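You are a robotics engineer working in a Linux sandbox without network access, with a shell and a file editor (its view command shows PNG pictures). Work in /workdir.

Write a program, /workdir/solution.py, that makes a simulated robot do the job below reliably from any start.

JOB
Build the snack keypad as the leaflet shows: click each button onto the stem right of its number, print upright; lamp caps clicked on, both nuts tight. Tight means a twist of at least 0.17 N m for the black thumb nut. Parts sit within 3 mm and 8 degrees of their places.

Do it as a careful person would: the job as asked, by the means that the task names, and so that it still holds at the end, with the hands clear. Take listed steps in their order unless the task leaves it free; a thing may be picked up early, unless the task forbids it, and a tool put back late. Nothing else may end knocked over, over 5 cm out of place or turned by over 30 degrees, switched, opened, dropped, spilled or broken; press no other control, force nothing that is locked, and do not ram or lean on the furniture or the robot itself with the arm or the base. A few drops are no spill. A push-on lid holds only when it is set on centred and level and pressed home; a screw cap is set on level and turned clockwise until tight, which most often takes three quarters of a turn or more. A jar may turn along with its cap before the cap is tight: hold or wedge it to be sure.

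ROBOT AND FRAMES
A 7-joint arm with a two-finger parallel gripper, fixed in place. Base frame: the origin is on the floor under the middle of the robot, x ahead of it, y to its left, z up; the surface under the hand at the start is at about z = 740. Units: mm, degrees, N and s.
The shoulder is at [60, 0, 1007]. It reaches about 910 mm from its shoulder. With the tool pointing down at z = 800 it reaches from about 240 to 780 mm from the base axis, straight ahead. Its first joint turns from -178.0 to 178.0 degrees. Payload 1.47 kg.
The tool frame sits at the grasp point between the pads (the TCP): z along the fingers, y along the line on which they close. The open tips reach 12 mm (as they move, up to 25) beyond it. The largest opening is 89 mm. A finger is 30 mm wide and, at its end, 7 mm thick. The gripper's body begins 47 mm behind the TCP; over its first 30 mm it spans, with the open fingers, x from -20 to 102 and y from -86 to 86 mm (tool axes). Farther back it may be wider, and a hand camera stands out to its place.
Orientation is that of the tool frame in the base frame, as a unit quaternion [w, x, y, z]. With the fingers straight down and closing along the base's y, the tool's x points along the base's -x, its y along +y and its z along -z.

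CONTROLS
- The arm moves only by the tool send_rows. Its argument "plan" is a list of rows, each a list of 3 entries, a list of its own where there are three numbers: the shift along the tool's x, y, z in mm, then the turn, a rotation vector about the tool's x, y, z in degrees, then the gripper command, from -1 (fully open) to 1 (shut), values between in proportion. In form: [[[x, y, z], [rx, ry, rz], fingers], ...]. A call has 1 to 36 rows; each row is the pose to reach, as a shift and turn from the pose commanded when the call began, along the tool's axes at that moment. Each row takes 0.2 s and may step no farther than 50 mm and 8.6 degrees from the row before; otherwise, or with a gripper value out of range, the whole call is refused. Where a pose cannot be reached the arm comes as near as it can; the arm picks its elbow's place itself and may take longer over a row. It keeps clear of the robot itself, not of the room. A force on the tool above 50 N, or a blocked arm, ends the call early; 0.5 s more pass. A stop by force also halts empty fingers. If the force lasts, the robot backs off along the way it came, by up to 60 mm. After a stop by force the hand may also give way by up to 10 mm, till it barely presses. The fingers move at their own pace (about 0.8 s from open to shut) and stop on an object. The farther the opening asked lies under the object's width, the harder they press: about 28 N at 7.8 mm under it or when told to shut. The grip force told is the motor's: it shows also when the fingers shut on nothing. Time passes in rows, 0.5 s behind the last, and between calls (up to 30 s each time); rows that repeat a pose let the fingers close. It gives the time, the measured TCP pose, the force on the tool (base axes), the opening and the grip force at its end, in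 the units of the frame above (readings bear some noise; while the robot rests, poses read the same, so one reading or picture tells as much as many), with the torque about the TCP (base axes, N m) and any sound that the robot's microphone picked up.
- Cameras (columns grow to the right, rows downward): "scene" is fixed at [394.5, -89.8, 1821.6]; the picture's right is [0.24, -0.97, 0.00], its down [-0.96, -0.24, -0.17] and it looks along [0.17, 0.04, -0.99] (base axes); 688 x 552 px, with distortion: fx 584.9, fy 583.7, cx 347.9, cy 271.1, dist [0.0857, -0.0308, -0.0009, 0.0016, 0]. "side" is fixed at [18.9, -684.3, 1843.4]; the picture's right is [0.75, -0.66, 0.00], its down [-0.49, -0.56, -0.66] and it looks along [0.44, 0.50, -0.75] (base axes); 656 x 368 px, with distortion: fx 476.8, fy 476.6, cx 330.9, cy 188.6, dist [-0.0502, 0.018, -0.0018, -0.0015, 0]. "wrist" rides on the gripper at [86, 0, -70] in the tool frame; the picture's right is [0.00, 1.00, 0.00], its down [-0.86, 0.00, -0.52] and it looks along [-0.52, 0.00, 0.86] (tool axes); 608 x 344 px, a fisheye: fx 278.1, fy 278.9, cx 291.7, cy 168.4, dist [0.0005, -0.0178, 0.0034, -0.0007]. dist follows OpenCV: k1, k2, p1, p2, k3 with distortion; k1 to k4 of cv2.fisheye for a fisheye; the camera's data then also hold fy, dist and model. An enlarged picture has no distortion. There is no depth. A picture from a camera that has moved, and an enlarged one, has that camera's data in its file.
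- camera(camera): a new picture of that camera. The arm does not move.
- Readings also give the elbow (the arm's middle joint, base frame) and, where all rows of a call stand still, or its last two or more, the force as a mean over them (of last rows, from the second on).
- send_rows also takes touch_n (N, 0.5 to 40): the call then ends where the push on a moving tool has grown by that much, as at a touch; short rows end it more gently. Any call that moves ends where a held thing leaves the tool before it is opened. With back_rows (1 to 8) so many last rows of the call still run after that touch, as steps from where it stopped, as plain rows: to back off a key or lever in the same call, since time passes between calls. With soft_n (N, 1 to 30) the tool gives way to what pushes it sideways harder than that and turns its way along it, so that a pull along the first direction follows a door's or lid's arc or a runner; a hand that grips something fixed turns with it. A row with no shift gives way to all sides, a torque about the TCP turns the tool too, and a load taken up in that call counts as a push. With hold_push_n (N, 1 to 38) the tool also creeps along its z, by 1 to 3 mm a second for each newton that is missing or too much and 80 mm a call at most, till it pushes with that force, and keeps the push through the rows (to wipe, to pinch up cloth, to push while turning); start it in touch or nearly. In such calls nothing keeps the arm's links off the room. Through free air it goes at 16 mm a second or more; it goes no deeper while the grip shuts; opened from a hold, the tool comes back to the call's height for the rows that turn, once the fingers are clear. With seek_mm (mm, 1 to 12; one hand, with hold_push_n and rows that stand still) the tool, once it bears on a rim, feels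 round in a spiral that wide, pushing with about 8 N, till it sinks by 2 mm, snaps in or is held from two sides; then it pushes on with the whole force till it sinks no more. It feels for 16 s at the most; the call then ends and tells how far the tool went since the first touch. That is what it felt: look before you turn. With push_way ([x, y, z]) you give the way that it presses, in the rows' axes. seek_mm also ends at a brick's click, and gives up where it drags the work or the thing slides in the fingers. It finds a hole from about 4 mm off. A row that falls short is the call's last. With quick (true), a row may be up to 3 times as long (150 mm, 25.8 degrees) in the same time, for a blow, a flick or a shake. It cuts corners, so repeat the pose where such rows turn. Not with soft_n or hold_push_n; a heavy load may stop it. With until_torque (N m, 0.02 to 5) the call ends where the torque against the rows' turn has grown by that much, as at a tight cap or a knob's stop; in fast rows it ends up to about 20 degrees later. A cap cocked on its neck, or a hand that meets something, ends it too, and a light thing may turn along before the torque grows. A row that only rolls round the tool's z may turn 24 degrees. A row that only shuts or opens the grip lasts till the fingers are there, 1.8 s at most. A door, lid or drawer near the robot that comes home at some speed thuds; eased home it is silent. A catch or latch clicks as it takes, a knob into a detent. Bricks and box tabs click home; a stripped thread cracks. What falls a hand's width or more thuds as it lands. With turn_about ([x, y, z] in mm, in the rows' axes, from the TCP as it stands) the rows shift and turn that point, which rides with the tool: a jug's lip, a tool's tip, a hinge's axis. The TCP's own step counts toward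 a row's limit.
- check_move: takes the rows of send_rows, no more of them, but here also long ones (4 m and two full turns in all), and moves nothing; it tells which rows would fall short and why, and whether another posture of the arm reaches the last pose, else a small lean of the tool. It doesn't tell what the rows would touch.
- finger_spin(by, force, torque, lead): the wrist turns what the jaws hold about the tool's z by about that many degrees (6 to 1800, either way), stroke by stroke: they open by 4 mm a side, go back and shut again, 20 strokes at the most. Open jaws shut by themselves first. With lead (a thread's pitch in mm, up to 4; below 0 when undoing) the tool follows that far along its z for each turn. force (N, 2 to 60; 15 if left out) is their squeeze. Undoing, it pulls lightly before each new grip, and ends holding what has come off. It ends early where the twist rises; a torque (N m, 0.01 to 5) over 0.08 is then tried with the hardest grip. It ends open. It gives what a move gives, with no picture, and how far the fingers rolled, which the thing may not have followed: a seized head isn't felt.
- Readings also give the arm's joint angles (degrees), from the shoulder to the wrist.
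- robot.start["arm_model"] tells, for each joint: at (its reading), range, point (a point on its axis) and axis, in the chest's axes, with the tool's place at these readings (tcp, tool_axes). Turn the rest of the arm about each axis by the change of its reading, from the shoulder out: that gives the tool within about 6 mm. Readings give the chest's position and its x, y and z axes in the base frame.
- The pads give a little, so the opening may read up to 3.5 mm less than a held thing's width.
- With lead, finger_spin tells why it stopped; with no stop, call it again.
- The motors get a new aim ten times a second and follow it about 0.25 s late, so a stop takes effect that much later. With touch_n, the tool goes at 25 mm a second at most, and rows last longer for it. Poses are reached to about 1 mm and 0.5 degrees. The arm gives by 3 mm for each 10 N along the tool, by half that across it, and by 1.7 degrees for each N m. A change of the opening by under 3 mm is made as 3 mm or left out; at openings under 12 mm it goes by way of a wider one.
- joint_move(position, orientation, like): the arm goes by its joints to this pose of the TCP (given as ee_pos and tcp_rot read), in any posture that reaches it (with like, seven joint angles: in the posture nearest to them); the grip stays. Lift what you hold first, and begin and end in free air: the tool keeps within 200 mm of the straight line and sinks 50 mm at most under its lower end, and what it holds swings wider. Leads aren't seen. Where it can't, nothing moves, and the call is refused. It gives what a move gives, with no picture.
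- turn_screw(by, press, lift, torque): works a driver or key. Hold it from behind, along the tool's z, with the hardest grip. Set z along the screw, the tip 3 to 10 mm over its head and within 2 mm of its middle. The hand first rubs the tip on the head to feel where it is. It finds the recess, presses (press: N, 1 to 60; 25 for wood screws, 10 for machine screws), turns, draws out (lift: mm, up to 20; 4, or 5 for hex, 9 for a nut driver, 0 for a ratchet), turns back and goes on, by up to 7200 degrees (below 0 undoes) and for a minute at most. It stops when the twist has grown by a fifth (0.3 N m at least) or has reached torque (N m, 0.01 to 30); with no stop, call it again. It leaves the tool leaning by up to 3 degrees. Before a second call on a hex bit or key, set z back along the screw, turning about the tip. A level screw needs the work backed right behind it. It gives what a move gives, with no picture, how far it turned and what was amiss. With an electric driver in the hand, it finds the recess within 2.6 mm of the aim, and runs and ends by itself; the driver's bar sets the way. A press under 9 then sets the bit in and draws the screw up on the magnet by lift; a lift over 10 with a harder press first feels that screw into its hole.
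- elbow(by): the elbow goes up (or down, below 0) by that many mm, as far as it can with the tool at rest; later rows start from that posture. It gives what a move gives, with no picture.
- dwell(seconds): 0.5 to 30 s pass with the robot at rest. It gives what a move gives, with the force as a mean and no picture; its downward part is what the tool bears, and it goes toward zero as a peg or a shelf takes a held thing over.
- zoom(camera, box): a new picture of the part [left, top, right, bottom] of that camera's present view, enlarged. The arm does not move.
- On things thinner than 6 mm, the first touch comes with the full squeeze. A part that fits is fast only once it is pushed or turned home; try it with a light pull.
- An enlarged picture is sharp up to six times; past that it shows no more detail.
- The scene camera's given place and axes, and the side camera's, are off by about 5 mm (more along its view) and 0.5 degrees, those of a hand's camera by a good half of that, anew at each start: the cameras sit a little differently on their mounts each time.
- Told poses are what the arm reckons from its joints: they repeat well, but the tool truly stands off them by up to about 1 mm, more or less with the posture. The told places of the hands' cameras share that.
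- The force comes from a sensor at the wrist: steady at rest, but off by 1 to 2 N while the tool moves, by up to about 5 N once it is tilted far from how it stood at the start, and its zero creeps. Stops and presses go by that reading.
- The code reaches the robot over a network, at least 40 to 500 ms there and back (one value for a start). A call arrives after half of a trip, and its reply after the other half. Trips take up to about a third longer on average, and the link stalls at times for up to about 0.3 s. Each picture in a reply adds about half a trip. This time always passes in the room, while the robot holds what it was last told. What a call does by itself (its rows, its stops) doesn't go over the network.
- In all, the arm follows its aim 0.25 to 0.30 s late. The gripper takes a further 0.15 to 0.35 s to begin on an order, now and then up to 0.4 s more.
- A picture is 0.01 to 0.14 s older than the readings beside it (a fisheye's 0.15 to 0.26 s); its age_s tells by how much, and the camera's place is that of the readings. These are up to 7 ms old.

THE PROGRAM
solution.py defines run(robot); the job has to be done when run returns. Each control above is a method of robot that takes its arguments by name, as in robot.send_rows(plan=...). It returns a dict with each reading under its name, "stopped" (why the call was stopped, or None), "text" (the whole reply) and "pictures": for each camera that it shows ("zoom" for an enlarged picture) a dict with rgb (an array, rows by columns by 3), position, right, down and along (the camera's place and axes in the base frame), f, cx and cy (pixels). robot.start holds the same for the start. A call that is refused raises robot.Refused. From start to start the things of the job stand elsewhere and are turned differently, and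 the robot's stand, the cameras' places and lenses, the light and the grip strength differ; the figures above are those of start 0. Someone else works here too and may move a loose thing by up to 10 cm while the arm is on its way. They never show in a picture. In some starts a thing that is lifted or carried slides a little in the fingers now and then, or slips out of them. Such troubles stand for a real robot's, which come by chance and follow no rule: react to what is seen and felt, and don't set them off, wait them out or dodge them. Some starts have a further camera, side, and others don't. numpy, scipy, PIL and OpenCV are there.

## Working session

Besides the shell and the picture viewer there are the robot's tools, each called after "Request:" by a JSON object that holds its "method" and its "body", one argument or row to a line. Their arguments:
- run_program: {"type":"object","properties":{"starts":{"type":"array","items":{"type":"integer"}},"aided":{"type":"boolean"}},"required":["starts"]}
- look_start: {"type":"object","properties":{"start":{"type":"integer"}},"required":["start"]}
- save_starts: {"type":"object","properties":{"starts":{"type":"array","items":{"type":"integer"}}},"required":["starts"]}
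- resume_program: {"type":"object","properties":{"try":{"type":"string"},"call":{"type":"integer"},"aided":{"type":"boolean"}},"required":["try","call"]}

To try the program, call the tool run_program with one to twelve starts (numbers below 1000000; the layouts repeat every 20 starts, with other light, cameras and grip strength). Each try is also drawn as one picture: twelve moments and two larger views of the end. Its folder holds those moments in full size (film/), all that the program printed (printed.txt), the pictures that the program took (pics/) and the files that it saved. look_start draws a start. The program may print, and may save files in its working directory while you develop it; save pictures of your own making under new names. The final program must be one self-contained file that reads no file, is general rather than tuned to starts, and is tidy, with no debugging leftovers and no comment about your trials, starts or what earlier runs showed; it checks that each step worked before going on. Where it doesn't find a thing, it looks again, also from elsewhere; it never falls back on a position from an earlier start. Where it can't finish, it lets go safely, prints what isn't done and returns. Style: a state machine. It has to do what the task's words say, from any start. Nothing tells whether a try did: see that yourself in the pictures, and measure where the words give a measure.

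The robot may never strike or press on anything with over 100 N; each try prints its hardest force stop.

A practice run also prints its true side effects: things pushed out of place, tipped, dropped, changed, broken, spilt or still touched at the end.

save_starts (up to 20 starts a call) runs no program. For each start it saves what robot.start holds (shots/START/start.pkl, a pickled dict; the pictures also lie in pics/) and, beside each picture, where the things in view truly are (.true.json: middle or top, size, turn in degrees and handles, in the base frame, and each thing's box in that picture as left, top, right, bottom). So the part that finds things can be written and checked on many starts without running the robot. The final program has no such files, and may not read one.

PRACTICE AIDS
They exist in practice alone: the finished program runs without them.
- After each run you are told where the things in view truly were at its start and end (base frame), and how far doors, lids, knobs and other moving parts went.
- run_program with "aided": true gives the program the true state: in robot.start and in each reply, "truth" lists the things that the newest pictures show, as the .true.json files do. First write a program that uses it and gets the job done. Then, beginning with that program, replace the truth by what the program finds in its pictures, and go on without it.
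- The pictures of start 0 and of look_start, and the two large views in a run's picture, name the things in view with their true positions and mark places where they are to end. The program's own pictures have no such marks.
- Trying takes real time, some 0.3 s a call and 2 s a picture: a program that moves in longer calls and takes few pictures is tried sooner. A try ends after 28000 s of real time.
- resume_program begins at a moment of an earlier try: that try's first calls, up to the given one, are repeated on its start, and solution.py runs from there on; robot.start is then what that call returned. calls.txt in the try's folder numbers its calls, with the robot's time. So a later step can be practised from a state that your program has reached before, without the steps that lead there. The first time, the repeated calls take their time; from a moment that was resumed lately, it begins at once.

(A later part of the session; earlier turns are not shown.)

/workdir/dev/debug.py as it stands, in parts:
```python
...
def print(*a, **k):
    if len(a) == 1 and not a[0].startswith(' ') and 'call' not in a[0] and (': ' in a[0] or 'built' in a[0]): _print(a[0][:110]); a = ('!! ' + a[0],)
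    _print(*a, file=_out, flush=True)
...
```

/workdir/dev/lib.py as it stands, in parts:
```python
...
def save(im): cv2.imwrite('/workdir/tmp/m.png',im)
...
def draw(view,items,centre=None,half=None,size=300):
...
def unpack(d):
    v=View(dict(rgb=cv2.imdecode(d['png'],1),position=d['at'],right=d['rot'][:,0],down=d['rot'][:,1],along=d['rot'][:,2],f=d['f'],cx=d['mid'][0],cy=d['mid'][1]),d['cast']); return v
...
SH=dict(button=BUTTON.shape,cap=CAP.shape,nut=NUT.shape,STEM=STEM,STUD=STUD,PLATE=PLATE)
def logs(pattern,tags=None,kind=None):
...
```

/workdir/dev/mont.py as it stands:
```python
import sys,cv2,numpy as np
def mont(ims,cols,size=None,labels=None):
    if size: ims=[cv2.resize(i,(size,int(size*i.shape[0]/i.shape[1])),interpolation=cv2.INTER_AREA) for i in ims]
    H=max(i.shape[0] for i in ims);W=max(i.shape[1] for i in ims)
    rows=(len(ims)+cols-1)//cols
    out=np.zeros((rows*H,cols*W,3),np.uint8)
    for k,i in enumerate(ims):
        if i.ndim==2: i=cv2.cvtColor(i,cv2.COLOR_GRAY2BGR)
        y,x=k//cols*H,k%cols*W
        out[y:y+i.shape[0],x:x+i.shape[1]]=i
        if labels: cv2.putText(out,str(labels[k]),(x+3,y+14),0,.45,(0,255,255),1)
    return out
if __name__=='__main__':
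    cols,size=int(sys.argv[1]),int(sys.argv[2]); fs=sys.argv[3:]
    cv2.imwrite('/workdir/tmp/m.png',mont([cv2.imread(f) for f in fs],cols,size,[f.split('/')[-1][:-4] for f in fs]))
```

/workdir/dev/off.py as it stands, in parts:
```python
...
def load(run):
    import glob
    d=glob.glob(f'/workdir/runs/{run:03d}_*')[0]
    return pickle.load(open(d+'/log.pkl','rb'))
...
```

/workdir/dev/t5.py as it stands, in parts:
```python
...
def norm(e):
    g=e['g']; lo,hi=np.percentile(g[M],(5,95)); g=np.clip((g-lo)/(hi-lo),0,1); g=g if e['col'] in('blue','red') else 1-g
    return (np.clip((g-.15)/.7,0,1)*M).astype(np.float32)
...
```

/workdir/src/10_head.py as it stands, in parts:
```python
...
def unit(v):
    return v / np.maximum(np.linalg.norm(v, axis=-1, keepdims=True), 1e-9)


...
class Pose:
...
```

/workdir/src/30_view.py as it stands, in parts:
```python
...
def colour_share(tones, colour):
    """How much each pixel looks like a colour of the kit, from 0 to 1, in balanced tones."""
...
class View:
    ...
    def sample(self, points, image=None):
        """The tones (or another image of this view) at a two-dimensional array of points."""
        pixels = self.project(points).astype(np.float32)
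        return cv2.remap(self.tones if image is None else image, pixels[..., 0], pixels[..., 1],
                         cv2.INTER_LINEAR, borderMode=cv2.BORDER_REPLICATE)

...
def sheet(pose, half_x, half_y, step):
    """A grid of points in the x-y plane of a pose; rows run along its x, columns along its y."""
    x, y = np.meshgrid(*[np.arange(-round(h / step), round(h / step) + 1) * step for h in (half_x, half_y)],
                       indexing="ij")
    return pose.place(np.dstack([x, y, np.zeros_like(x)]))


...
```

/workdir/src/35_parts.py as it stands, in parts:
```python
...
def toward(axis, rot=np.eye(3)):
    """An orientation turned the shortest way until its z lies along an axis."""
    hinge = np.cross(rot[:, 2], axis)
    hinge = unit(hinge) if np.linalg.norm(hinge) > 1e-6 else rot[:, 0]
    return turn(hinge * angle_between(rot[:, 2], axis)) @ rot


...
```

Request:
{"method": "run_program", "body": {
  "starts": [502,504,506,508,509,510]
}}

```text
start 502: the program ran to its end; ended at 1155 s after 797 calls; force stops 0; side effects: none; picture: runs/040_start502/film.png
truly, at the start (base frame, mm): face plate middle [655.0, 265.0, 772.0], turned -90.0 degrees; number button middle [629.0, -244.0, 757.0], turned -115.0 degrees; number button middle [700.0, -349.0, 757.0], turned -110.0 degrees; number button middle [520.0, -245.0, 757.0], turned -93.0 degrees; number button middle [522.0, -354.0, 757.0], turned -105.0 degrees; number button middle [496.0, -291.0, 757.0], turned 79.0 degrees; number button middle [577.0, -195.0, 757.0], turned -75.0 degrees; number button middle [576.0, -296.0, 757.0], turned -99.0 degrees; number button middle [573.0, -333.0, 757.0], turned 89.0 degrees; number button middle [483.0, -179.0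, 757.0], turned 139.0 degrees; number button middle [630.0, -301.0, 757.0], turned -93.0 degrees; number button middle [578.0, -249.0, 757.0], turned -75.0 degrees; number button middle [633.0, -192.0, 757.0], turned -103.0 degrees; cancel button middle [367.0, 169.0, 749.0], turned -80.0 degrees; red lamp cap middle [365.0, 58.0, 747.0], turned 169.0 degrees; green lamp cap middle [444.0, 86.0, 747.0], turned -89.0 degrees
truly, at the end (base frame, mm): face plate middle [655.0, 265.0, 772.0], turned -90.0 degrees; number button middle [629.0, -244.0, 757.0], turned -115.0 degrees; number button middle [700.0, -349.0, 757.0], turned -110.0 degrees; number button middle [520.0, -245.0, 757.0], turned -93.0 degrees; number button middle [522.0, -354.0, 757.0], turned -105.0 degrees; number button middle [496.0, -291.0, 757.0], turned 79.0 degrees; number button middle [577.0, -195.0, 757.0], turned -75.0 degrees; number button middle [576.0, -296.0, 757.0], turned -99.0 degrees; number button middle [573.0, -333.0, 757.0], turned 89.0 degrees; number button middle [483.0, -179.0, 757.0], turned 139.0 degrees; number button middle [630.0, -301.0, 757.0], turned -93.0 degrees; number button middle [578.0, -249.0, 757.0], turned -75.0 degrees; number button middle [633.0, -192.0, 757.0], turned -103.0 degrees; cancel button middle [367.0, 169.0, 749.0], turned -80.0 degrees; red lamp cap middle [665.0, 46.0, 784.0], turned -94.0 degrees; green lamp cap middle [635.0, 22.0, 781.0], turned -15.0 degrees
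green cap: dropped on purpose
green cap: too many tries to search
END ['green cap'] calls 797 cpu 107 t 1154.7

start 504: the program ran to its end; ended at 1128 s after 748 calls; force stops 0; side effects: none; picture: runs/040_start504/film.png
truly, at the start (base frame, mm): face plate middle [655.0, 215.0, 772.0], turned -90.0 degrees; number button middle [629.0, -294.0, 757.0], turned -115.0 degrees; number button middle [660.0, -422.0, 757.0], turned 92.0 degrees; number button middle [520.0, -295.0, 757.0], turned -93.0 degrees; number button middle [522.0, -404.0, 757.0], turned -105.0 degrees; number button middle [519.0, -351.0, 757.0], turned -99.0 degrees; number button middle [577.0, -245.0, 757.0], turned -75.0 degrees; number button middle [576.0, -346.0, 757.0], turned -99.0 degrees; number button middle [578.0, -400.0, 757.0], turned -108.0 degrees; number button middle [440.0, -177.0, 749.0], turned -170.0 degrees; number button middle [630.0, -351.0, 757.0], turned -93.0 degrees; number button middle [578.0, -299.0, 757.0], turned -75.0 degrees; number button middle [633.0, -242.0, 757.0], turned -103.0 degrees; cancel button middle [454.0, 93.0, 751.0], turned -92.0 degrees; red lamp cap middle [553.0, 173.0, 755.0], turned 143.0 degrees; green lamp cap middle [557.0, 205.0, 755.0], turned -5.0 degrees
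truly, at the end (base frame, mm): face plate middle [655.0, 215.0, 772.0], turned -90.0 degrees; number button middle [630.0, -13.0, 784.0], turned -91.0 degrees; number button middle [648.0, -37.0, 783.0], turned 106.0 degrees; number button middle [520.0, -295.0, 757.0], turned -93.0 degrees; number button middle [522.0, -404.0, 757.0], turned -105.0 degrees; number button middle [519.0, -351.0, 757.0], turned -99.0 degrees; number button middle [577.0, -245.0, 757.0], turned -75.0 degrees; number button middle [576.0, -346.0, 757.0], turned -99.0 degrees; number button middle [578.0, -400.0, 757.0], turned -108.0 degrees; number button middle [440.0, -177.0, 749.0], turned -170.0 degrees; number button middle [630.0, -351.0, 757.0], turned -93.0 degrees; number button middle [578.0, -299.0, 757.0], turned -75.0 degrees; number button middle [633.0, -242.0, 757.0], turned -103.0 degrees; cancel button middle [665.0, -127.0, 784.0], turned -90.0 degrees; red lamp cap middle [665.0, -4.0, 784.0], turned -95.0 degrees; green lamp cap middle [665.0, -34.0, 784.0], turned -4.0 degrees
green cap: dropped on purpose
2: dropped on purpose
2: there is no way to take it
2: there is no way to take it
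2: there is no way to take it
2: there is no way to take it
2: there is no way to take it
2: there is no way to take it
2: there is no way to take it
2: there is no way to take it
2: there is no way to take it
2: too many tries to recover
END ['2'] calls 748 cpu 111 t 1127.9

start 506: the program ran to its end; ended at 925 s after 557 calls; force stops 0; side effects: none; picture: runs/040_start506/film.png
truly, at the start (base frame, mm): face plate middle [705.0, 315.0, 772.0], turned -90.0 degrees; number button middle [679.0, -194.0, 757.0], turned -115.0 degrees; number button middle [735.0, -362.0, 757.0], turned 17.0 degrees; number button middle [570.0, -195.0, 757.0], turned -93.0 degrees; number button middle [560.0, -359.0, 757.0], turned -4.0 degrees; number button middle [569.0, -251.0, 757.0], turned -99.0 degrees; number button middle [634.0, -119.0, 757.0], turned -59.0 degrees; number button middle [626.0, -246.0, 757.0], turned -99.0 degrees; number button middle [658.0, -333.0, 757.0], turned 85.0 degrees; number button middle [574.0, -132.0, 757.0], turned 34.0 degrees; number button middle [751.0, -233.0, 757.0], turned -31.0 degrees; number button middle [628.0, -199.0, 757.0], turned -75.0 degrees; number button middle [683.0, -142.0, 757.0], turned -103.0 degrees; cancel button middle [488.0, 244.0, 749.0], turned 162.0 degrees; red lamp cap middle [423.0, 97.0, 747.0], turned -114.0 degrees; green lamp cap middle [504.0, 311.0, 747.0], turned 121.0 degrees
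truly, at the end (base frame, mm): face plate middle [705.0, 315.0, 772.0], turned -90.0 degrees; number button middle [679.0, -194.0, 757.0], turned -115.0 degrees; number button middle [735.0, -362.0, 757.0], turned 17.0 degrees; number button middle [570.0, -195.0, 757.0], turned -93.0 degrees; number button middle [560.0, -359.0, 757.0], turned -4.0 degrees; number button middle [569.0, -251.0, 757.0], turned -99.0 degrees; number button middle [634.0, -119.0, 757.0], turned -59.0 degrees; number button middle [626.0, -246.0, 757.0], turned -99.0 degrees; number button middle [658.0, -333.0, 757.0], turned 85.0 degrees; number button middle [574.0, -132.0, 757.0], turned 34.0 degrees; number button middle [751.0, -233.0, 757.0], turned -31.0 degrees; number button middle [628.0, -199.0, 757.0], turned -75.0 degrees; number button middle [683.0, -142.0, 757.0], turned -103.0 degrees; cancel button middle [488.0, 244.0, 749.0], turned 162.0 degrees; red lamp cap middle [715.0, 96.0, 784.0], turned -109.0 degrees; green lamp cap middle [708.0, 123.0, 779.0], turned 19.0 degrees
green cap: dropped on purpose
green cap: a part is no longer where it was
green cap: a part is no longer where it was
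green cap: a part is no longer where it was
green cap: a part is no longer where it was
green cap: a part is no longer where it was
green cap: a part is no longer where it was
green cap: a part is no longer where it was
green cap: a part is no longer where it was
green cap: a part is no longer where it was
green cap: too many tries to recover
END ['green cap'] calls 557 cpu 73 t 925.2

start 508: the program ran to its end; ended at 848 s after 536 calls; force stops 0; side effects: none; picture: runs/040_start508/film.png
truly, at the start (base frame, mm): face plate middle [655.0, 365.0, 772.0], turned -90.0 degrees; number button middle [631.0, -153.0, 757.0], turned 58.0 degrees; number button middle [651.0, -288.0, 757.0], turned -115.0 degrees; number button middle [520.0, -145.0, 757.0], turned -93.0 degrees; number button middle [430.0, -262.0, 749.0], turned -87.0 degrees; number button middle [488.0, -195.0, 757.0], turned 159.0 degrees; number button middle [577.0, -95.0, 757.0], turned -75.0 degrees; number button middle [576.0, -196.0, 757.0], turned -99.0 degrees; number button middle [580.0, -272.0, 757.0], turned -162.0 degrees; number button middle [511.0, -68.0, 757.0], turned 77.0 degrees; number button middle [657.0, -208.0, 757.0], turned 39.0 degrees; number button middle [578.0, -149.0, 757.0], turned -75.0 degrees; number button middle [706.0, -79.0, 757.0], turned 62.0 degrees; cancel button middle [544.0, 235.0, 757.0], turned 157.0 degrees; red lamp cap middle [458.0, 165.0, 747.0], turned -169.0 degrees; green lamp cap middle [555.0, 364.0, 755.0], turned 32.0 degrees
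truly, at the end (base frame, mm): face plate middle [655.0, 365.0, 772.0], turned -90.0 degrees; number button middle [631.0, -153.0, 757.0], turned 58.0 degrees; number button middle [651.0, -288.0, 757.0], turned -115.0 degrees; number button middle [520.0, -145.0, 757.0], turned -93.0 degrees; number button middle [430.0, -262.0, 749.0], turned -87.0 degrees; number button middle [488.0, -195.0, 757.0], turned 159.0 degrees; number button middle [577.0, -95.0, 757.0], turned -75.0 degrees; number button middle [576.0, -196.0, 757.0], turned -99.0 degrees; number button middle [580.0, -272.0, 757.0], turned -162.0 degrees; number button middle [511.0, -68.0, 757.0], turned 77.0 degrees; number button middle [657.0, -208.0, 757.0], turned 39.0 degrees; number button middle [578.0, -149.0, 757.0], turned -75.0 degrees; number button middle [706.0, -79.0, 757.0], turned 62.0 degrees; cancel button middle [544.0, 235.0, 757.0], turned 157.0 degrees; red lamp cap middle [665.0, 146.0, 784.0], turned -175.0 degrees; green lamp cap middle [575.0, 119.0, 781.0], turned -75.0 degrees
green cap: dropped on purpose
green cap: there is no way to take it
green cap: too many tries to search
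END ['green cap'] calls 536 cpu 67 t 847.7

start 509: the program ran to its end; ended at 1095 s after 781 calls; force stops 0; side effects: none; picture: runs/040_start509/film.png
truly, at the start (base frame, mm): face plate middle [655.0, 215.0, 772.0], turned -90.0 degrees; number button middle [629.0, -294.0, 757.0], turned -115.0 degrees; number button middle [662.0, -402.0, 757.0], turned -44.0 degrees; number button middle [402.0, -176.0, 749.0], turned -104.0 degrees; number button middle [398.0, -381.0, 749.0], turned -134.0 degrees; number button middle [516.0, -327.0, 757.0], turned -7.0 degrees; number button middle [577.0, -245.0, 757.0], turned -75.0 degrees; number button middle [576.0, -346.0, 757.0], turned -99.0 degrees; number button middle [578.0, -400.0, 757.0], turned -108.0 degrees; number button middle [443.0, -180.0, 749.0], turned -84.0 degrees; number button middle [630.0, -351.0, 757.0], turned -93.0 degrees; number button middle [578.0, -299.0, 757.0], turned -75.0 degrees; number button middle [680.0, -233.0, 757.0], turned -24.0 degrees; cancel button middle [525.0, 100.0, 757.0], turned -99.0 degrees; red lamp cap middle [367.0, 144.0, 747.0], turned -159.0 degrees; green lamp cap middle [414.0, 229.0, 747.0], turned -143.0 degrees
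truly, at the end (base frame, mm): face plate middle [655.0, 215.0, 772.0], turned -90.0 degrees; number button middle [629.0, -294.0, 757.0], turned -115.0 degrees; number button middle [662.0, -402.0, 757.0], turned -44.0 degrees; number button middle [402.0, -176.0, 749.0], turned -104.0 degrees; number button middle [398.0, -381.0, 749.0], turned -134.0 degrees; number button middle [516.0, -327.0, 757.0], turned -7.0 degrees; number button middle [577.0, -245.0, 757.0], turned -75.0 degrees; number button middle [576.0, -346.0, 757.0], turned -99.0 degrees; number button middle [578.0, -400.0, 757.0], turned -108.0 degrees; number button middle [443.0, -180.0, 749.0], turned -84.0 degrees; number button middle [630.0, -351.0, 757.0], turned -93.0 degrees; number button middle [578.0, -299.0, 757.0], turned -75.0 degrees; number button middle [680.0, -233.0, 757.0], turned -24.0 degrees; cancel button middle [525.0, 100.0, 757.0], turned -99.0 degrees; red lamp cap middle [665.0, -4.0, 784.0], turned -45.0 degrees; green lamp cap middle [564.0, 7.0, 781.0], turned -81.0 degrees
green cap: dropped on purpose
green cap: there is no way to take it
green cap: too many tries to search
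END ['green cap'] calls 781 cpu 98 t 1095.2

start 510: the program ran to its end; ended at 892 s after 578 calls; force stops 0; side effects: none; picture: runs/040_start510/film.png
truly, at the start (base frame, mm): face plate middle [655.0, 215.0, 772.0], turned -90.0 degrees; number button middle [630.0, -305.0, 757.0], turned -28.0 degrees; number button middle [610.0, -464.0, 757.0], turned -130.0 degrees; number button middle [392.0, -278.0, 749.0], turned 9.0 degrees; number button middle [423.0, -362.0, 749.0], turned -27.0 degrees; number button middle [519.0, -351.0, 757.0], turned -99.0 degrees; number button middle [577.0, -245.0, 757.0], turned -75.0 degrees; number button middle [576.0, -346.0, 757.0], turned -99.0 degrees; number button middle [578.0, -400.0, 757.0], turned -108.0 degrees; number button middle [421.0, -158.0, 749.0], turned 70.0 degrees; number button middle [630.0, -351.0, 757.0], turned -93.0 degrees; number button middle [578.0, -299.0, 757.0], turned -75.0 degrees; number button middle [633.0, -242.0, 757.0], turned -103.0 degrees; cancel button middle [525.0, 100.0, 757.0], turned -99.0 degrees; red lamp cap middle [494.0, 208.0, 755.0], turned -106.0 degrees; green lamp cap middle [482.0, 71.0, 755.0], turned -15.0 degrees
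truly, at the end (base frame, mm): face plate middle [655.0, 215.0, 772.0], turned -90.0 degrees; number button middle [630.0, -305.0, 757.0], turned -28.0 degrees; number button middle [610.0, -464.0, 757.0], turned -130.0 degrees; number button middle [392.0, -278.0, 749.0], turned 9.0 degrees; number button middle [423.0, -362.0, 749.0], turned -27.0 degrees; number button middle [519.0, -351.0, 757.0], turned -99.0 degrees; number button middle [577.0, -245.0, 757.0], turned -75.0 degrees; number button middle [576.0, -346.0, 757.0], turned -99.0 degrees; number button middle [578.0, -400.0, 757.0], turned -108.0 degrees; number button middle [421.0, -158.0, 749.0], turned 70.0 degrees; number button middle [630.0, -351.0, 757.0], turned -93.0 degrees; number button middle [578.0, -299.0, 757.0], turned -75.0 degrees; number button middle [633.0, -242.0, 757.0], turned -103.0 degrees; cancel button middle [554.0, 183.0, 757.0], turned -83.0 degrees; red lamp cap middle [665.0, -4.0, 784.0], turned 75.0 degrees; green lamp cap middle [642.0, -41.0, 779.0], turned -114.0 degrees
green cap: dropped on purpose
green cap: too many tries to search
END ['green cap'] calls 578 cpu 75 t 892.2
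```

```bash
cd /workdir; for s in 502 504 506 508 509 510; do echo "#### $s"; awk '/=== DROPPED/{f=1} f' runs/040_start$s/dbg.txt | grep -E "===|locate|move|!!|seen|held" | cut -c1-125 | awk '!s[substr($0,1,34)]++' | head -14; done; cd dev; python3 - <<'E'
from lib import *
T={502:(635,22,781),504:(648,-37,783),506:(708,123,779),508:(575,119,781),509:(564,7,781),510:(642,-41,779)}
ims=[]
for s,t in T.items():
    es=[e for e in logs(f'040_start{s}',('locate',)) if np.linalg.norm(e['pose'].at[:2]-t[:2])<18 and e['pose'].at[2]>770]
    print(s,len(es))
    row=[]
    for e in es[:3]:
        for v in (e['views']+[e['views'][0]])[:3]: row.append(draw(v,[(SH[e['kind']],e['pose'])],size=200))
    ims.append(np.hstack((row+[np.zeros((200,200,3),np.uint8)]*9)[:9]))
save(np.vstack(ims))
E
```

```text
#### 502
=== DROPPED green cap [24.52 41.43 77.99]
!! green cap: dropped on purpose
   locate green cap None [671.3  19.4 780.4] lean90.0 yaw177 ax3 [0.42 0.28 0.32]
   locate green cap None [593.5 -93.2 756.4] lean90.0 yaw-10 ax80 [0.28 0.24 0.17]
   locate green cap None [593.5 -54.9 748.4] lean90.0 yaw-13 ax77 [0.32 0.2  0.29]
   locate green cap None [596.7  26.4 756.4] lean90.0 yaw-15 ax75 [0.19 0.15 0.28]
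   locate green cap None [597.8  64.1 780.4] lean90.0 yaw-15 ax75 [0.31 0.21 0.22]
   locate green cap None [549.3  62.3 780.4] lean90.0 yaw25 ax115 [0.3  0.19 0.27]
   locate green cap None [555.8  20.4 780.4] lean90.0 yaw-8 ax-98 [0.33 0.27 0.39]
   locate green cap None [550.2 -91.5 780.4] lean90.0 yaw-0 ax-0 [0.36 0.22 0.22]
   locate green cap None [593.1 -93.2 756.4] lean90.0 yaw-11 ax79 [0.28 0.24 0.16]
   locate green cap None [648.  -81.1 780.4] lean90.0 yaw-70 ax20 [0.22 0.17 0.14]
   locate green cap None [549.9 -53.7 780.4] lean90.0 yaw-12 ax-178 [0.41 0.32 0.29]
   locate green cap None [555.   20.3 780.4] lean90.0 yaw-1 ax89 [0.37 0.34 0.49]
#### 504
=== DROPPED green cap [-26.98  57.71  81.5 ]
!! green cap: dropped on purpose
     218 joint_move REFUSED it found no way there; nothing moved [346.   1. 912.] [ -39.  -43.   25.  161.   42.   63. -101.]
   locate green cap None [ 593.3 -142.1  779.6] lean90.0 yaw-11 ax79 [0.27 0.16 0.18]
   locate green cap None [ 550.4 -101.6  779.6] lean90.0 yaw-1 ax179 [0.42 0.3  0.26]
   locate green cap None [557.3 -28.1 779.6] lean90.0 yaw-8 ax-98 [0.35 0.27 0.38]
   locate green cap None [576.4  -4.6 779.6] lean90.0 yaw-78 ax-168 [0.54 0.78 0.63]
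   move green restage [566.1  -6.9 802. ] lean136.0 yaw12 ax12 -> [744.5 -65.5 778.8] lean158.0 yaw-94 ax86 cpu 0.5
   seen [ 0.31  0.02 -0.  ] m 0.55
   held [-7.1  0.  24.1] lean133.6 yaw21 ax-180 w 15.0 q [-29.  15.  16. 149. -34. -27.   8.]
   locate green cap None [745.1 -55.6 757.8] lean0.0 yaw-0 ax-120 [0.8  0.74]
   move green fits [745.1 -55.6 780.9] lean180.0 yaw-54 ax60 -> [665.4 -33.4 807.6] lean180.0 yaw-60 ax110 cpu 0.4
   seen [ 0.    0.25 -0.  ] m 0.75
   held [-0.3  0.  23.4] lean179.9 yaw-54 ax153 w 15.0 q [-5. 53.  1. 60. -1. 66. 50.]
#### 506
=== DROPPED green cap [-10.46  65.49  73.68]
!! green cap: dropped on purpose
   locate green cap None [721.9 130.5 779.5] lean90.0 yaw-9 ax81 [0.45 0.42 0.41]
   move green restage [722.7 135.4 806.8] lean180.0 yaw81 ax0 -> [579.3 211.4 782.8] lean180.0 yaw22 ax0 cpu 1.0
   seen [ 0.86 -0.65  0.  ] m 0.38
!! green cap: a part is no longer where it was
   locate green cap None [721.4 129.9 779.5] lean90.0 yaw0 ax-90 [0.49 0.38 0.45]
   move green restage [721.4 124.9 806.8] lean180.0 yaw-90 ax0 -> [579.3 211.4 782.8] lean180.0 yaw22 ax0 cpu 1.0
   seen [ 1.12 -2.83 -0.  ] m 0.37
   locate green cap None [720.3 132.5 779.5] lean90.0 yaw-7 ax0 [0.44 0.38 0.36]
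   locate green cap None [697.8  18.6 755.5] lean90.0 yaw-2 ax179 [0.29 0.13 0.18]
   locate green cap None [595.   27.2 755.5] lean90.0 yaw1 ax91 [0.39 0.27 0.22]
   locate green cap None [627.5 132.4 779.5] lean90.0 yaw150 ax0 [0.24 0.21 0.24]
   locate green cap None [724.  132.2 747.5] lean90.0 yaw-1 ax-91 [0.44 0.21 0.39]
#### 508
=== DROPPED green cap [-34.81  38.03  79.06]
!! green cap: dropped on purpose
   locate green cap None [547.2  44.8 779.6] lean90.0 yaw-2 ax-92 [0.31 0.37 0.32]
   locate green cap None [549.7 112.3 779.6] lean90.0 yaw-3 ax0 [0.43 0.26 0.24]
   locate green cap None [546.8 153.1 779.6] lean90.0 yaw4 ax94 [0.29 0.33 0.3 ]
   locate green cap None [631.2  83.8 755.6] lean90.0 yaw12 ax102 [0.33 0.32 0.09]
   locate green cap None [669.2  95.4 779.6] lean90.0 yaw-178 ax-1 [0.43 0.32 0.46]
!! green cap: there is no way to take it
   locate green cap None [549.3  45.9 779.6] lean90.0 yaw-79 ax-169 [0.33 0.25 0.22]
   locate green cap None [549.5 112.4 779.6] lean90.0 yaw-3 ax0 [0.43 0.26 0.23]
   locate green cap None [548.3 152.3 779.6] lean90.0 yaw63 ax-27 [0.28 0.17 0.25]
   locate green cap None [593.7 137.5 781.9] lean0.0 yaw1 ax158 [0.35 0.24 0.2 ]
   locate green cap None [660.1 129.5 779.6] lean90.0 yaw-13 ax77 [0.31 0.23 0.44]
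   locate green cap None [645.4  25.3 747.6] lean90.0 yaw-46 ax44 [0.14 0.21 0.22]
#### 509
=== DROPPED green cap [-22.12  63.93  80.94]
!! green cap: dropped on purpose
   locate green cap None [671.2 -20.  779.6] lean90.0 yaw-9 ax81 [0.36 0.36 0.45]
   locate green cap None [549.9 -76.6 779.6] lean90.0 yaw-2 ax-180 [0.45 0.29 0.33]
   locate green cap None [ 550.1 -103.9  779.6] lean90.0 yaw2 ax-179 [0.43 0.31 0.26]
   locate green cap None [ 671.9 -143.1  779.6] lean90.0 yaw10 ax-80 [0.33 0.27 0.39]
   locate green cap None [672.  -19.7 779.6] lean90.0 yaw4 ax-86 [0.36 0.39 0.43]
   locate green cap None [630.6  -8.8 755.6] lean90.0 yaw-0 ax90 [0.43 0.25 0.18]
   locate green cap None [557.1 -30.1 779.6] lean90.0 yaw-9 ax-99 [0.35 0.28 0.38]
     302 joint_move REFUSED it found no way there; nothing moved [344.  -2. 913.] [ -40.  -44.   25.  161.   42.   63. -102.]
   locate green cap None [ 557.3 -144.1  779.6] lean90.0 yaw0 ax-90 [0.25 0.3  0.43]
   locate green cap None [ 549.9 -114.5  779.6] lean90.0 yaw-0 ax-179 [0.47 0.29 0.35]
   locate green cap None [ 549.8 -103.9  779.6] lean90.0 yaw-5 ax-179 [0.43 0.31 0.28]
   locate green cap None [549.  -77.4 747.6] lean90.0 yaw172 ax-6 [0.3  0.22 0.31]
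#### 510
=== DROPPED green cap [43.56 44.1  81.3 ]
!! green cap: dropped on purpose
     176 joint_move REFUSED it found no way there; nothing moved [346.   0. 913.] [ -40.  -44.   26.  161.   43.   63. -101.]
   locate green cap None [ 594.  -141.6  755.7] lean90.0 yaw-8 ax82 [0.27 0.15 0.09]
   locate green cap None [ 547.4 -104.   779.7] lean90.0 yaw-2 ax-92 [0.3  0.36 0.34]
   locate green cap None [558.3 -28.2 779.7] lean90.0 yaw-0 ax-90 [0.39 0.24 0.35]
   locate green cap None [577.9 -10.  779.7] lean90.0 yaw6 ax-0 [0.32 0.26 0.24]
   locate green cap None [549.3  13.9 779.7] lean90.0 yaw27 ax117 [0.24 0.16 0.21]
   locate green cap None [ 550.3 -112.5  779.7] lean90.0 yaw-1 ax-180 [0.45 0.29 0.27]
   locate green cap None [ 557.6 -142.5  779.7] lean90.0 yaw-0 ax-90 [0.21 0.16 0.32]
   locate green cap None [547.3  -2.  781.9] lean0.0 yaw0 ax106 [0.26 0.2  0.19]
   locate green cap None [ 648.1 -129.   779.7] lean90.0 yaw-71 ax19 [0.23 0.15 0.13]
     316 joint_move REFUSED it found no way there; nothing moved [346.   1. 913.] [ -40.  -44.   26.  161.   43.   63. -101.]
   locate green cap None [ 632.1 -142.3  779.7] lean90.0 yaw9 ax99 [0.26 0.2  0.2 ]
502 0
504 9
506 6
508 0
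509 3
510 0
```

View /workdir/tmp/m.png

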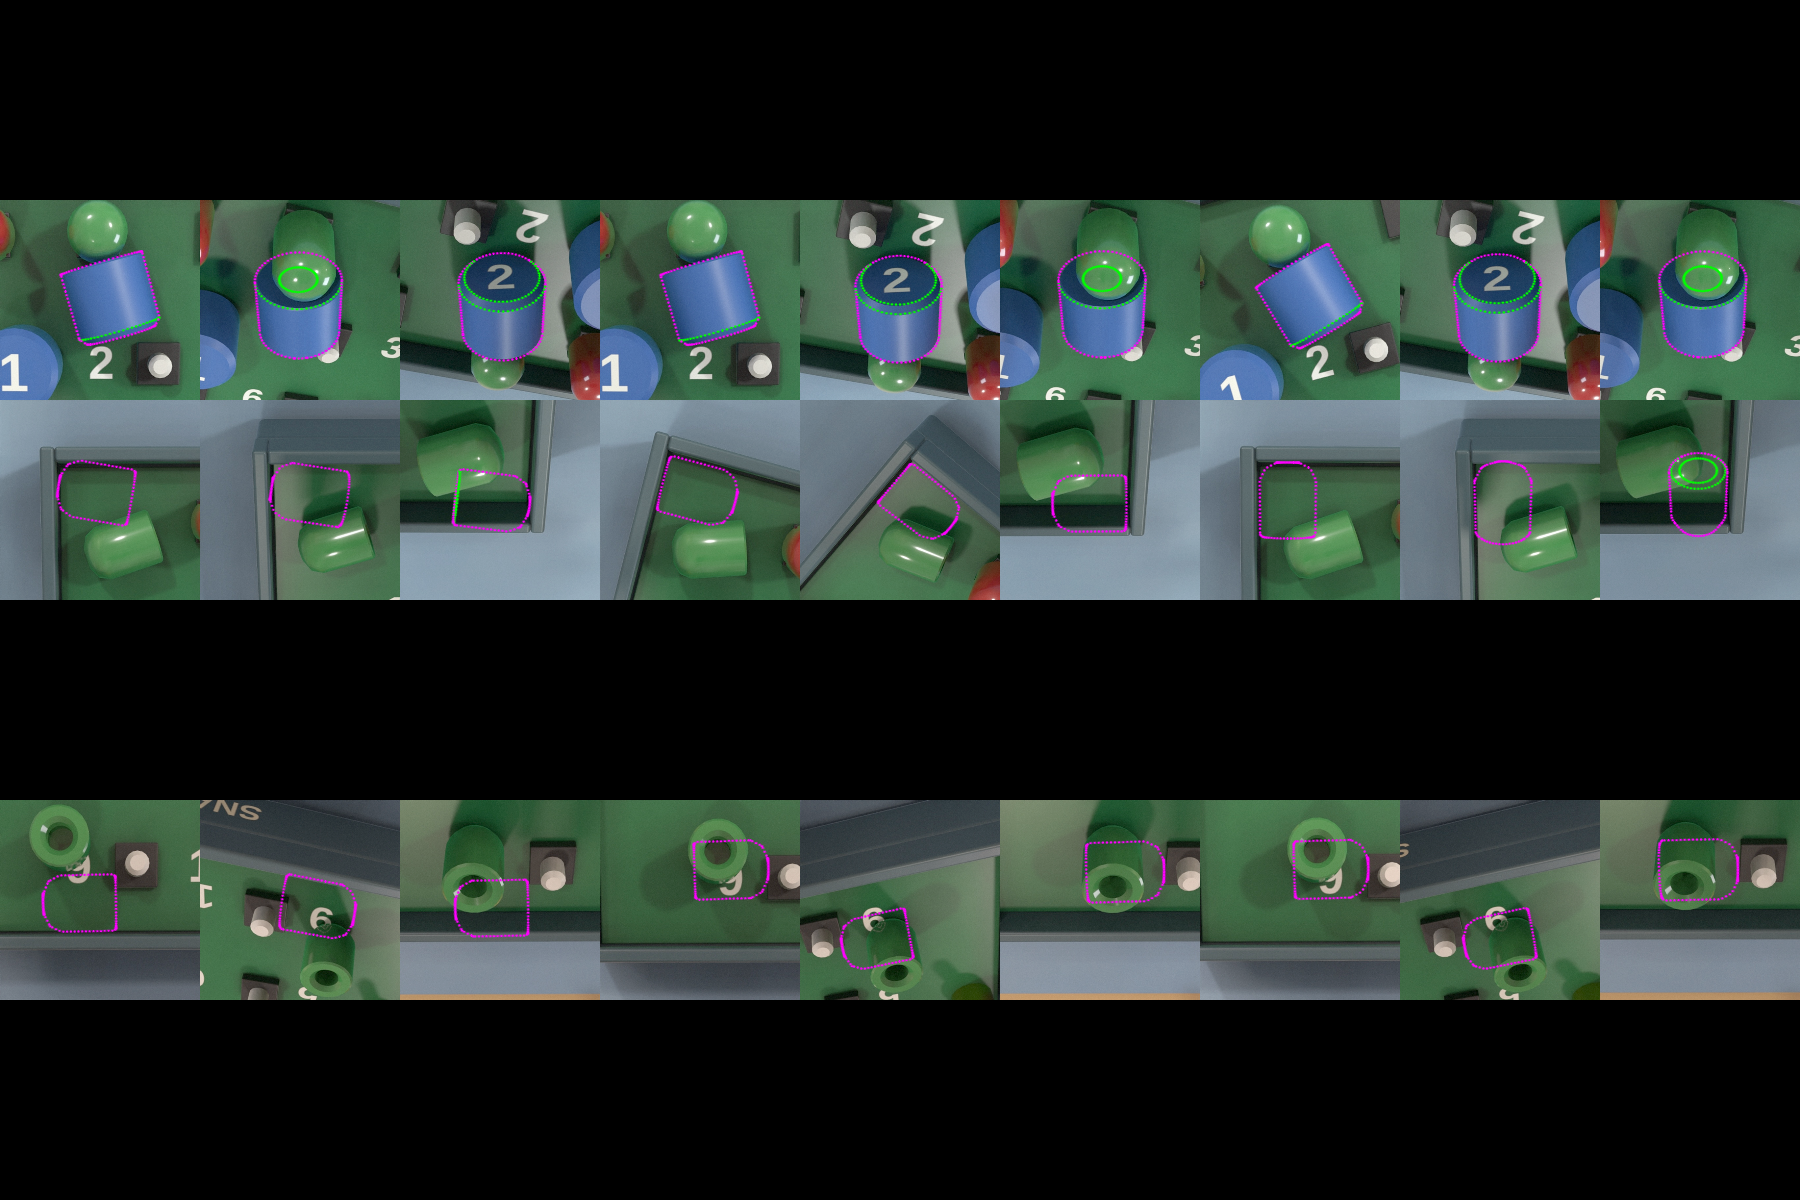

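```bash
cd /workdir; ls -d runs/02[7-9]_* runs/03[0-6]_* | wc -l; grep -HE "slipped|left the tool" runs/02[7-9]_*/printed.txt runs/03[0-6]_*/printed.txt | cut -c6-100; cd dev; cat > t53.py <<'E'
from lib import *
rows=[]
for f in sorted(glob.glob('/workdir/runs/03[25]_start*/log.pkl'))+sorted(glob.glob('/workdir/runs/040_start*/log.pkl')):
    L=pickle.load(open(f,'rb')); out=[]
    for tag in ('verify','locate'):
        es=[e for e in L if e['tag']==tag and e.get('colour')=='green' and (tag=='verify' or min(e['match'])>.55)][:1]
        for e in es:
            v=unpack(e['views'][0]); p=Pose(*e['pose'])
            disc=Pose(p.at,toward(unit(v.camera.at-p.at)))
            t=v.sample(sheet(disc,4.5,4.5,.5)).reshape(-1,3)
            out.append(f'{tag} {np.median(t,0)} w10 {np.percentile(t[:,1],10):.2f}')
    e=[e for e in L if e['tag']=='calib'][0]; e2=[q for q in L if q['tag']=='locate'][0]
    for k in (0,2):
        d=dict(e['views'][k]); d['cast']=e2['views'][0]['cast']; v=unpack(d); t=v.sample(sheet(Pose(*e['pose']),65,100,2)); t=t[colour_share(t,'green')>.5]
        out.append(f'board {np.median(t,0)} w90 {np.percentile(t[:,1],90):.2f}')
    print(f.split('/')[-2][-3:],' | '.join(out))
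E
python3 t53.py
```

```text
79
027_start263/printed.txt:4: a move was stopped: the held thing left the tool; the commanded pos
027_start263/printed.txt:left nut: a move was stopped: the held thing left the tool; the comman
028_start263/printed.txt:plate: a move was stopped: stopped in row 6: the held thing left the t
028_start263/printed.txt:plate: it slipped out of the fingers
029_start290/printed.txt:-10 0 {'touch_n': 8, 'soft_n': 3} [661.7, -34.1, 818.7] [-0.5, 0.0, -0
030_start302/printed.txt:8: it slipped out of the fingers
030_start310/printed.txt:10: a move was stopped: stopped in row 4: the held thing left the tool
030_start310/printed.txt:12: a move was stopped: the held thing left the tool; the commanded po
032_start335/printed.txt:left nut: it slipped out of the fingers
033_start314/printed.txt:7: a move was stopped: stopped in row 5: the held thing left the tool;
034_start400/printed.txt:5: it slipped out of the fingers
034_start401/printed.txt:7: it slipped out of the fingers
035_start401/printed.txt:C: a move was stopped: the held thing left the tool; the commanded pos
035_start401/printed.txt:1: it slipped out of the fingers
035_start418/printed.txt:C: a move was stopped: the held thing left the tool; the commanded pos
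036_start501/printed.txt:2: it slipped out of the fingers
036_start501/printed.txt:right nut: a move was stopped: the held thing left the tool; the comma
036_start511/printed.txt:left nut: a move was stopped: stopped in row 4: the held thing left th
312 verify [ 0.15 -0.05  0.62] w10 -0.15 | locate [-0.38  0.01  0.59] w10 -0.01 | board [-0.3  -0.16  0.51] w90 -0.03 | board [-0.2  -0.19  0.57] w90 -0.05
313 verify [ 0.03 -0.01  0.59] w10 -0.11 | locate [-0.36  0.02  0.56] w10 -0.00 | board [-0.33 -0.16  0.52] w90 -0.02 | board [-0.23 -0.17  0.56] w90 -0.03
315 verify [ 0.04 -0.01  0.6 ] w10 -0.12 | locate [-0.43  0.    0.62] w10 -0.02 | board [-0.33 -0.16  0.54] w90 -0.02 | board [-0.27 -0.18  0.57] w90 -0.04
316 verify [ 0.07 -0.01  0.61] w10 -0.10 | locate [-0.37  0.02  0.6 ] w10 -0.04 | board [-0.33 -0.15  0.53] w90 -0.02 | board [-0.25 -0.18  0.58] w90 -0.05
317 verify [ 0.22 -0.04  0.62] w10 -0.13 | locate [-0.41 -0.01  0.55] w10 -0.03 | board [-0.34 -0.16  0.52] w90 -0.04 | board [-0.27 -0.2   0.57] w90 -0.06
318 verify [ 0.06 -0.    0.6 ] w10 -0.11 | locate [-0.36 -0.01  0.61] w10 -0.05 | board [-0.33 -0.14  0.52] w90 -0.01 | board [-0.2  -0.17  0.56] w90 -0.03
319 verify [ 0.08 -0.01  0.61] w10 -0.11 | locate [-0.36  0.    0.6 ] w10 -0.04 | board [-0.26 -0.16  0.53] w90 -0.03 | board [-0.22 -0.18  0.56] w90 -0.04
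333 verify [ 0.03 -0.    0.59] w10 -0.10 | locate [-0.37  0.01  0.56] w10 -0.03 | board [-0.31 -0.16  0.52] w90 -0.02 | board [-0.28 -0.17  0.56] w90 -0.04
335 verify [ 0.05 -0.01  0.6 ] w10 -0.11 | locate [-0.4  -0.01  0.61] w10 -0.04 | board [-0.3  -0.17  0.52] w90 -0.03 | board [-0.26 -0.18  0.55] w90 -0.04
337 verify [ 0.28 -0.05  0.63] w10 -0.16 | locate [-0.42  0.01  0.56] w10 -0.02 | board [-0.31 -0.15  0.52] w90 -0.02 | board [-0.23 -0.19  0.58] w90 -0.04
339 verify [ 0.05 -0.    0.6 ] w10 -0.09 | locate [-0.12 -0.02  0.6 ] w10 -0.07 | board [-0.27 -0.15  0.53] w90 -0.02 | board [-0.32 -0.17  0.56] w90 -0.03
401 verify [ 0.15 -0.03  0.62] w10 -0.13 | locate [-0.14  0.01  0.6 ] w10 -0.04 | board [-0.28 -0.15  0.53] w90 -0.02 | board [-0.2  -0.18  0.57] w90 -0.04
403 verify [ 0.3  -0.03  0.63] w10 -0.14 | locate [-0.37  0.    0.62] w10 -0.04 | board [-0.29 -0.15  0.53] w90 -0.02 | board [-0.18 -0.19  0.58] w90 -0.05
407 verify [ 0.09 -0.04  0.62] w10 -0.14 | locate [-0.39  0.    0.61] w10 -0.04 | board [-0.34 -0.15  0.52] w90 -0.02 | board [-0.24 -0.18  0.57] w90 -0.04
408 verify [ 0.07 -0.    0.6 ] w10 -0.09 | locate [-0.3  -0.    0.62] w10 -0.03 | board [-0.31 -0.17  0.53] w90 -0.03 | board [-0.18 -0.18  0.56] w90 -0.05
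412 verify [ 0.08 -0.04  0.63] w10 -0.15 | locate [-0.38  0.02  0.59] w10 -0.02 | board [-0.33 -0.15  0.52] w90 -0.03 | board [-0.29 -0.17  0.57] w90 -0.04
413 verify [ 0.09 -0.01  0.6 ] w10 -0.12 | locate [-0.37  0.02  0.57] w10 -0.01 | board [-0.32 -0.15  0.52] w90 -0.01 | board [-0.18 -0.18  0.56] w90 -0.04
414 verify [ 0.09 -0.01  0.6 ] w10 -0.11 | locate [-0.35  0.01  0.59] w10 -0.04 | board [-0.33 -0.16  0.54] w90 -0.03 | board [-0.26 -0.18  0.57] w90 -0.04
415 verify [ 0.06 -0.01  0.6 ] w10 -0.10 | locate [-0.43  0.01  0.61] w10 -0.02 | board [-0.35 -0.16  0.54] w90 -0.02 | board [-0.31 -0.18  0.57] w90 -0.03
416 verify [ 0.06 -0.    0.6 ] w10 -0.10 | locate [-0.37  0.01  0.6 ] w10 -0.04 | board [-0.33 -0.15  0.53] w90 -0.02 | board [-0.27 -0.17  0.57] w90 -0.04
417 verify [ 0.22 -0.04  0.62] w10 -0.13 | locate [-0.42  0.01  0.56] w10 -0.01 | board [-0.3  -0.15  0.52] w90 -0.03 | board [-0.2  -0.19  0.57] w90 -0.05
418 verify [ 0.04 -0.01  0.6 ] w10 -0.12 | locate [-0.37 -0.    0.61] w10 -0.06 | board [-0.31 -0.16  0.53] w90 -0.03 | board [-0.22 -0.18  0.56] w90 -0.04
419 verify [ 0.06 -0.    0.61] w10 -0.10 | locate [-0.35  0.    0.59] w10 -0.05 | board [-0.25 -0.16  0.53] w90 -0.03 | board [-0.2  -0.18  0.56] w90 -0.04
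502 locate [-0.37 -0.01  0.6 ] w10 -0.04 | board [-0.29 -0.15  0.53] w90 -0.02 | board [-0.17 -0.17  0.57] w90 -0.04
504 verify [ 0.13 -0.04  0.62] w10 -0.15 | locate [-0.16  0.02  0.57] w10 -0.02 | board [-0.31 -0.16  0.52] w90 -0.02 | board [-0.22 -0.18  0.57] w90 -0.04
506 locate [-0.3   0.    0.59] w10 -0.05 | board [-0.33 -0.16  0.53] w90 -0.03 | board [-0.26 -0.18  0.56] w90 -0.04
508 locate [-0.31 -0.    0.62] w10 -0.03 | board [-0.27 -0.16  0.54] w90 -0.04 | board [-0.18 -0.19  0.57] w90 -0.05
509 locate [-0.4   0.02  0.59] w10 -0.01 | board [-0.36 -0.13  0.53] w90 -0.01 | board [-0.24 -0.17  0.57] w90 -0.02
510 locate [-0.3   0.01  0.58] w10 -0.04 | board [-0.35 -0.14  0.52] w90 -0.01 | board [-0.26 -0.18  0.56] w90 -0.03
```

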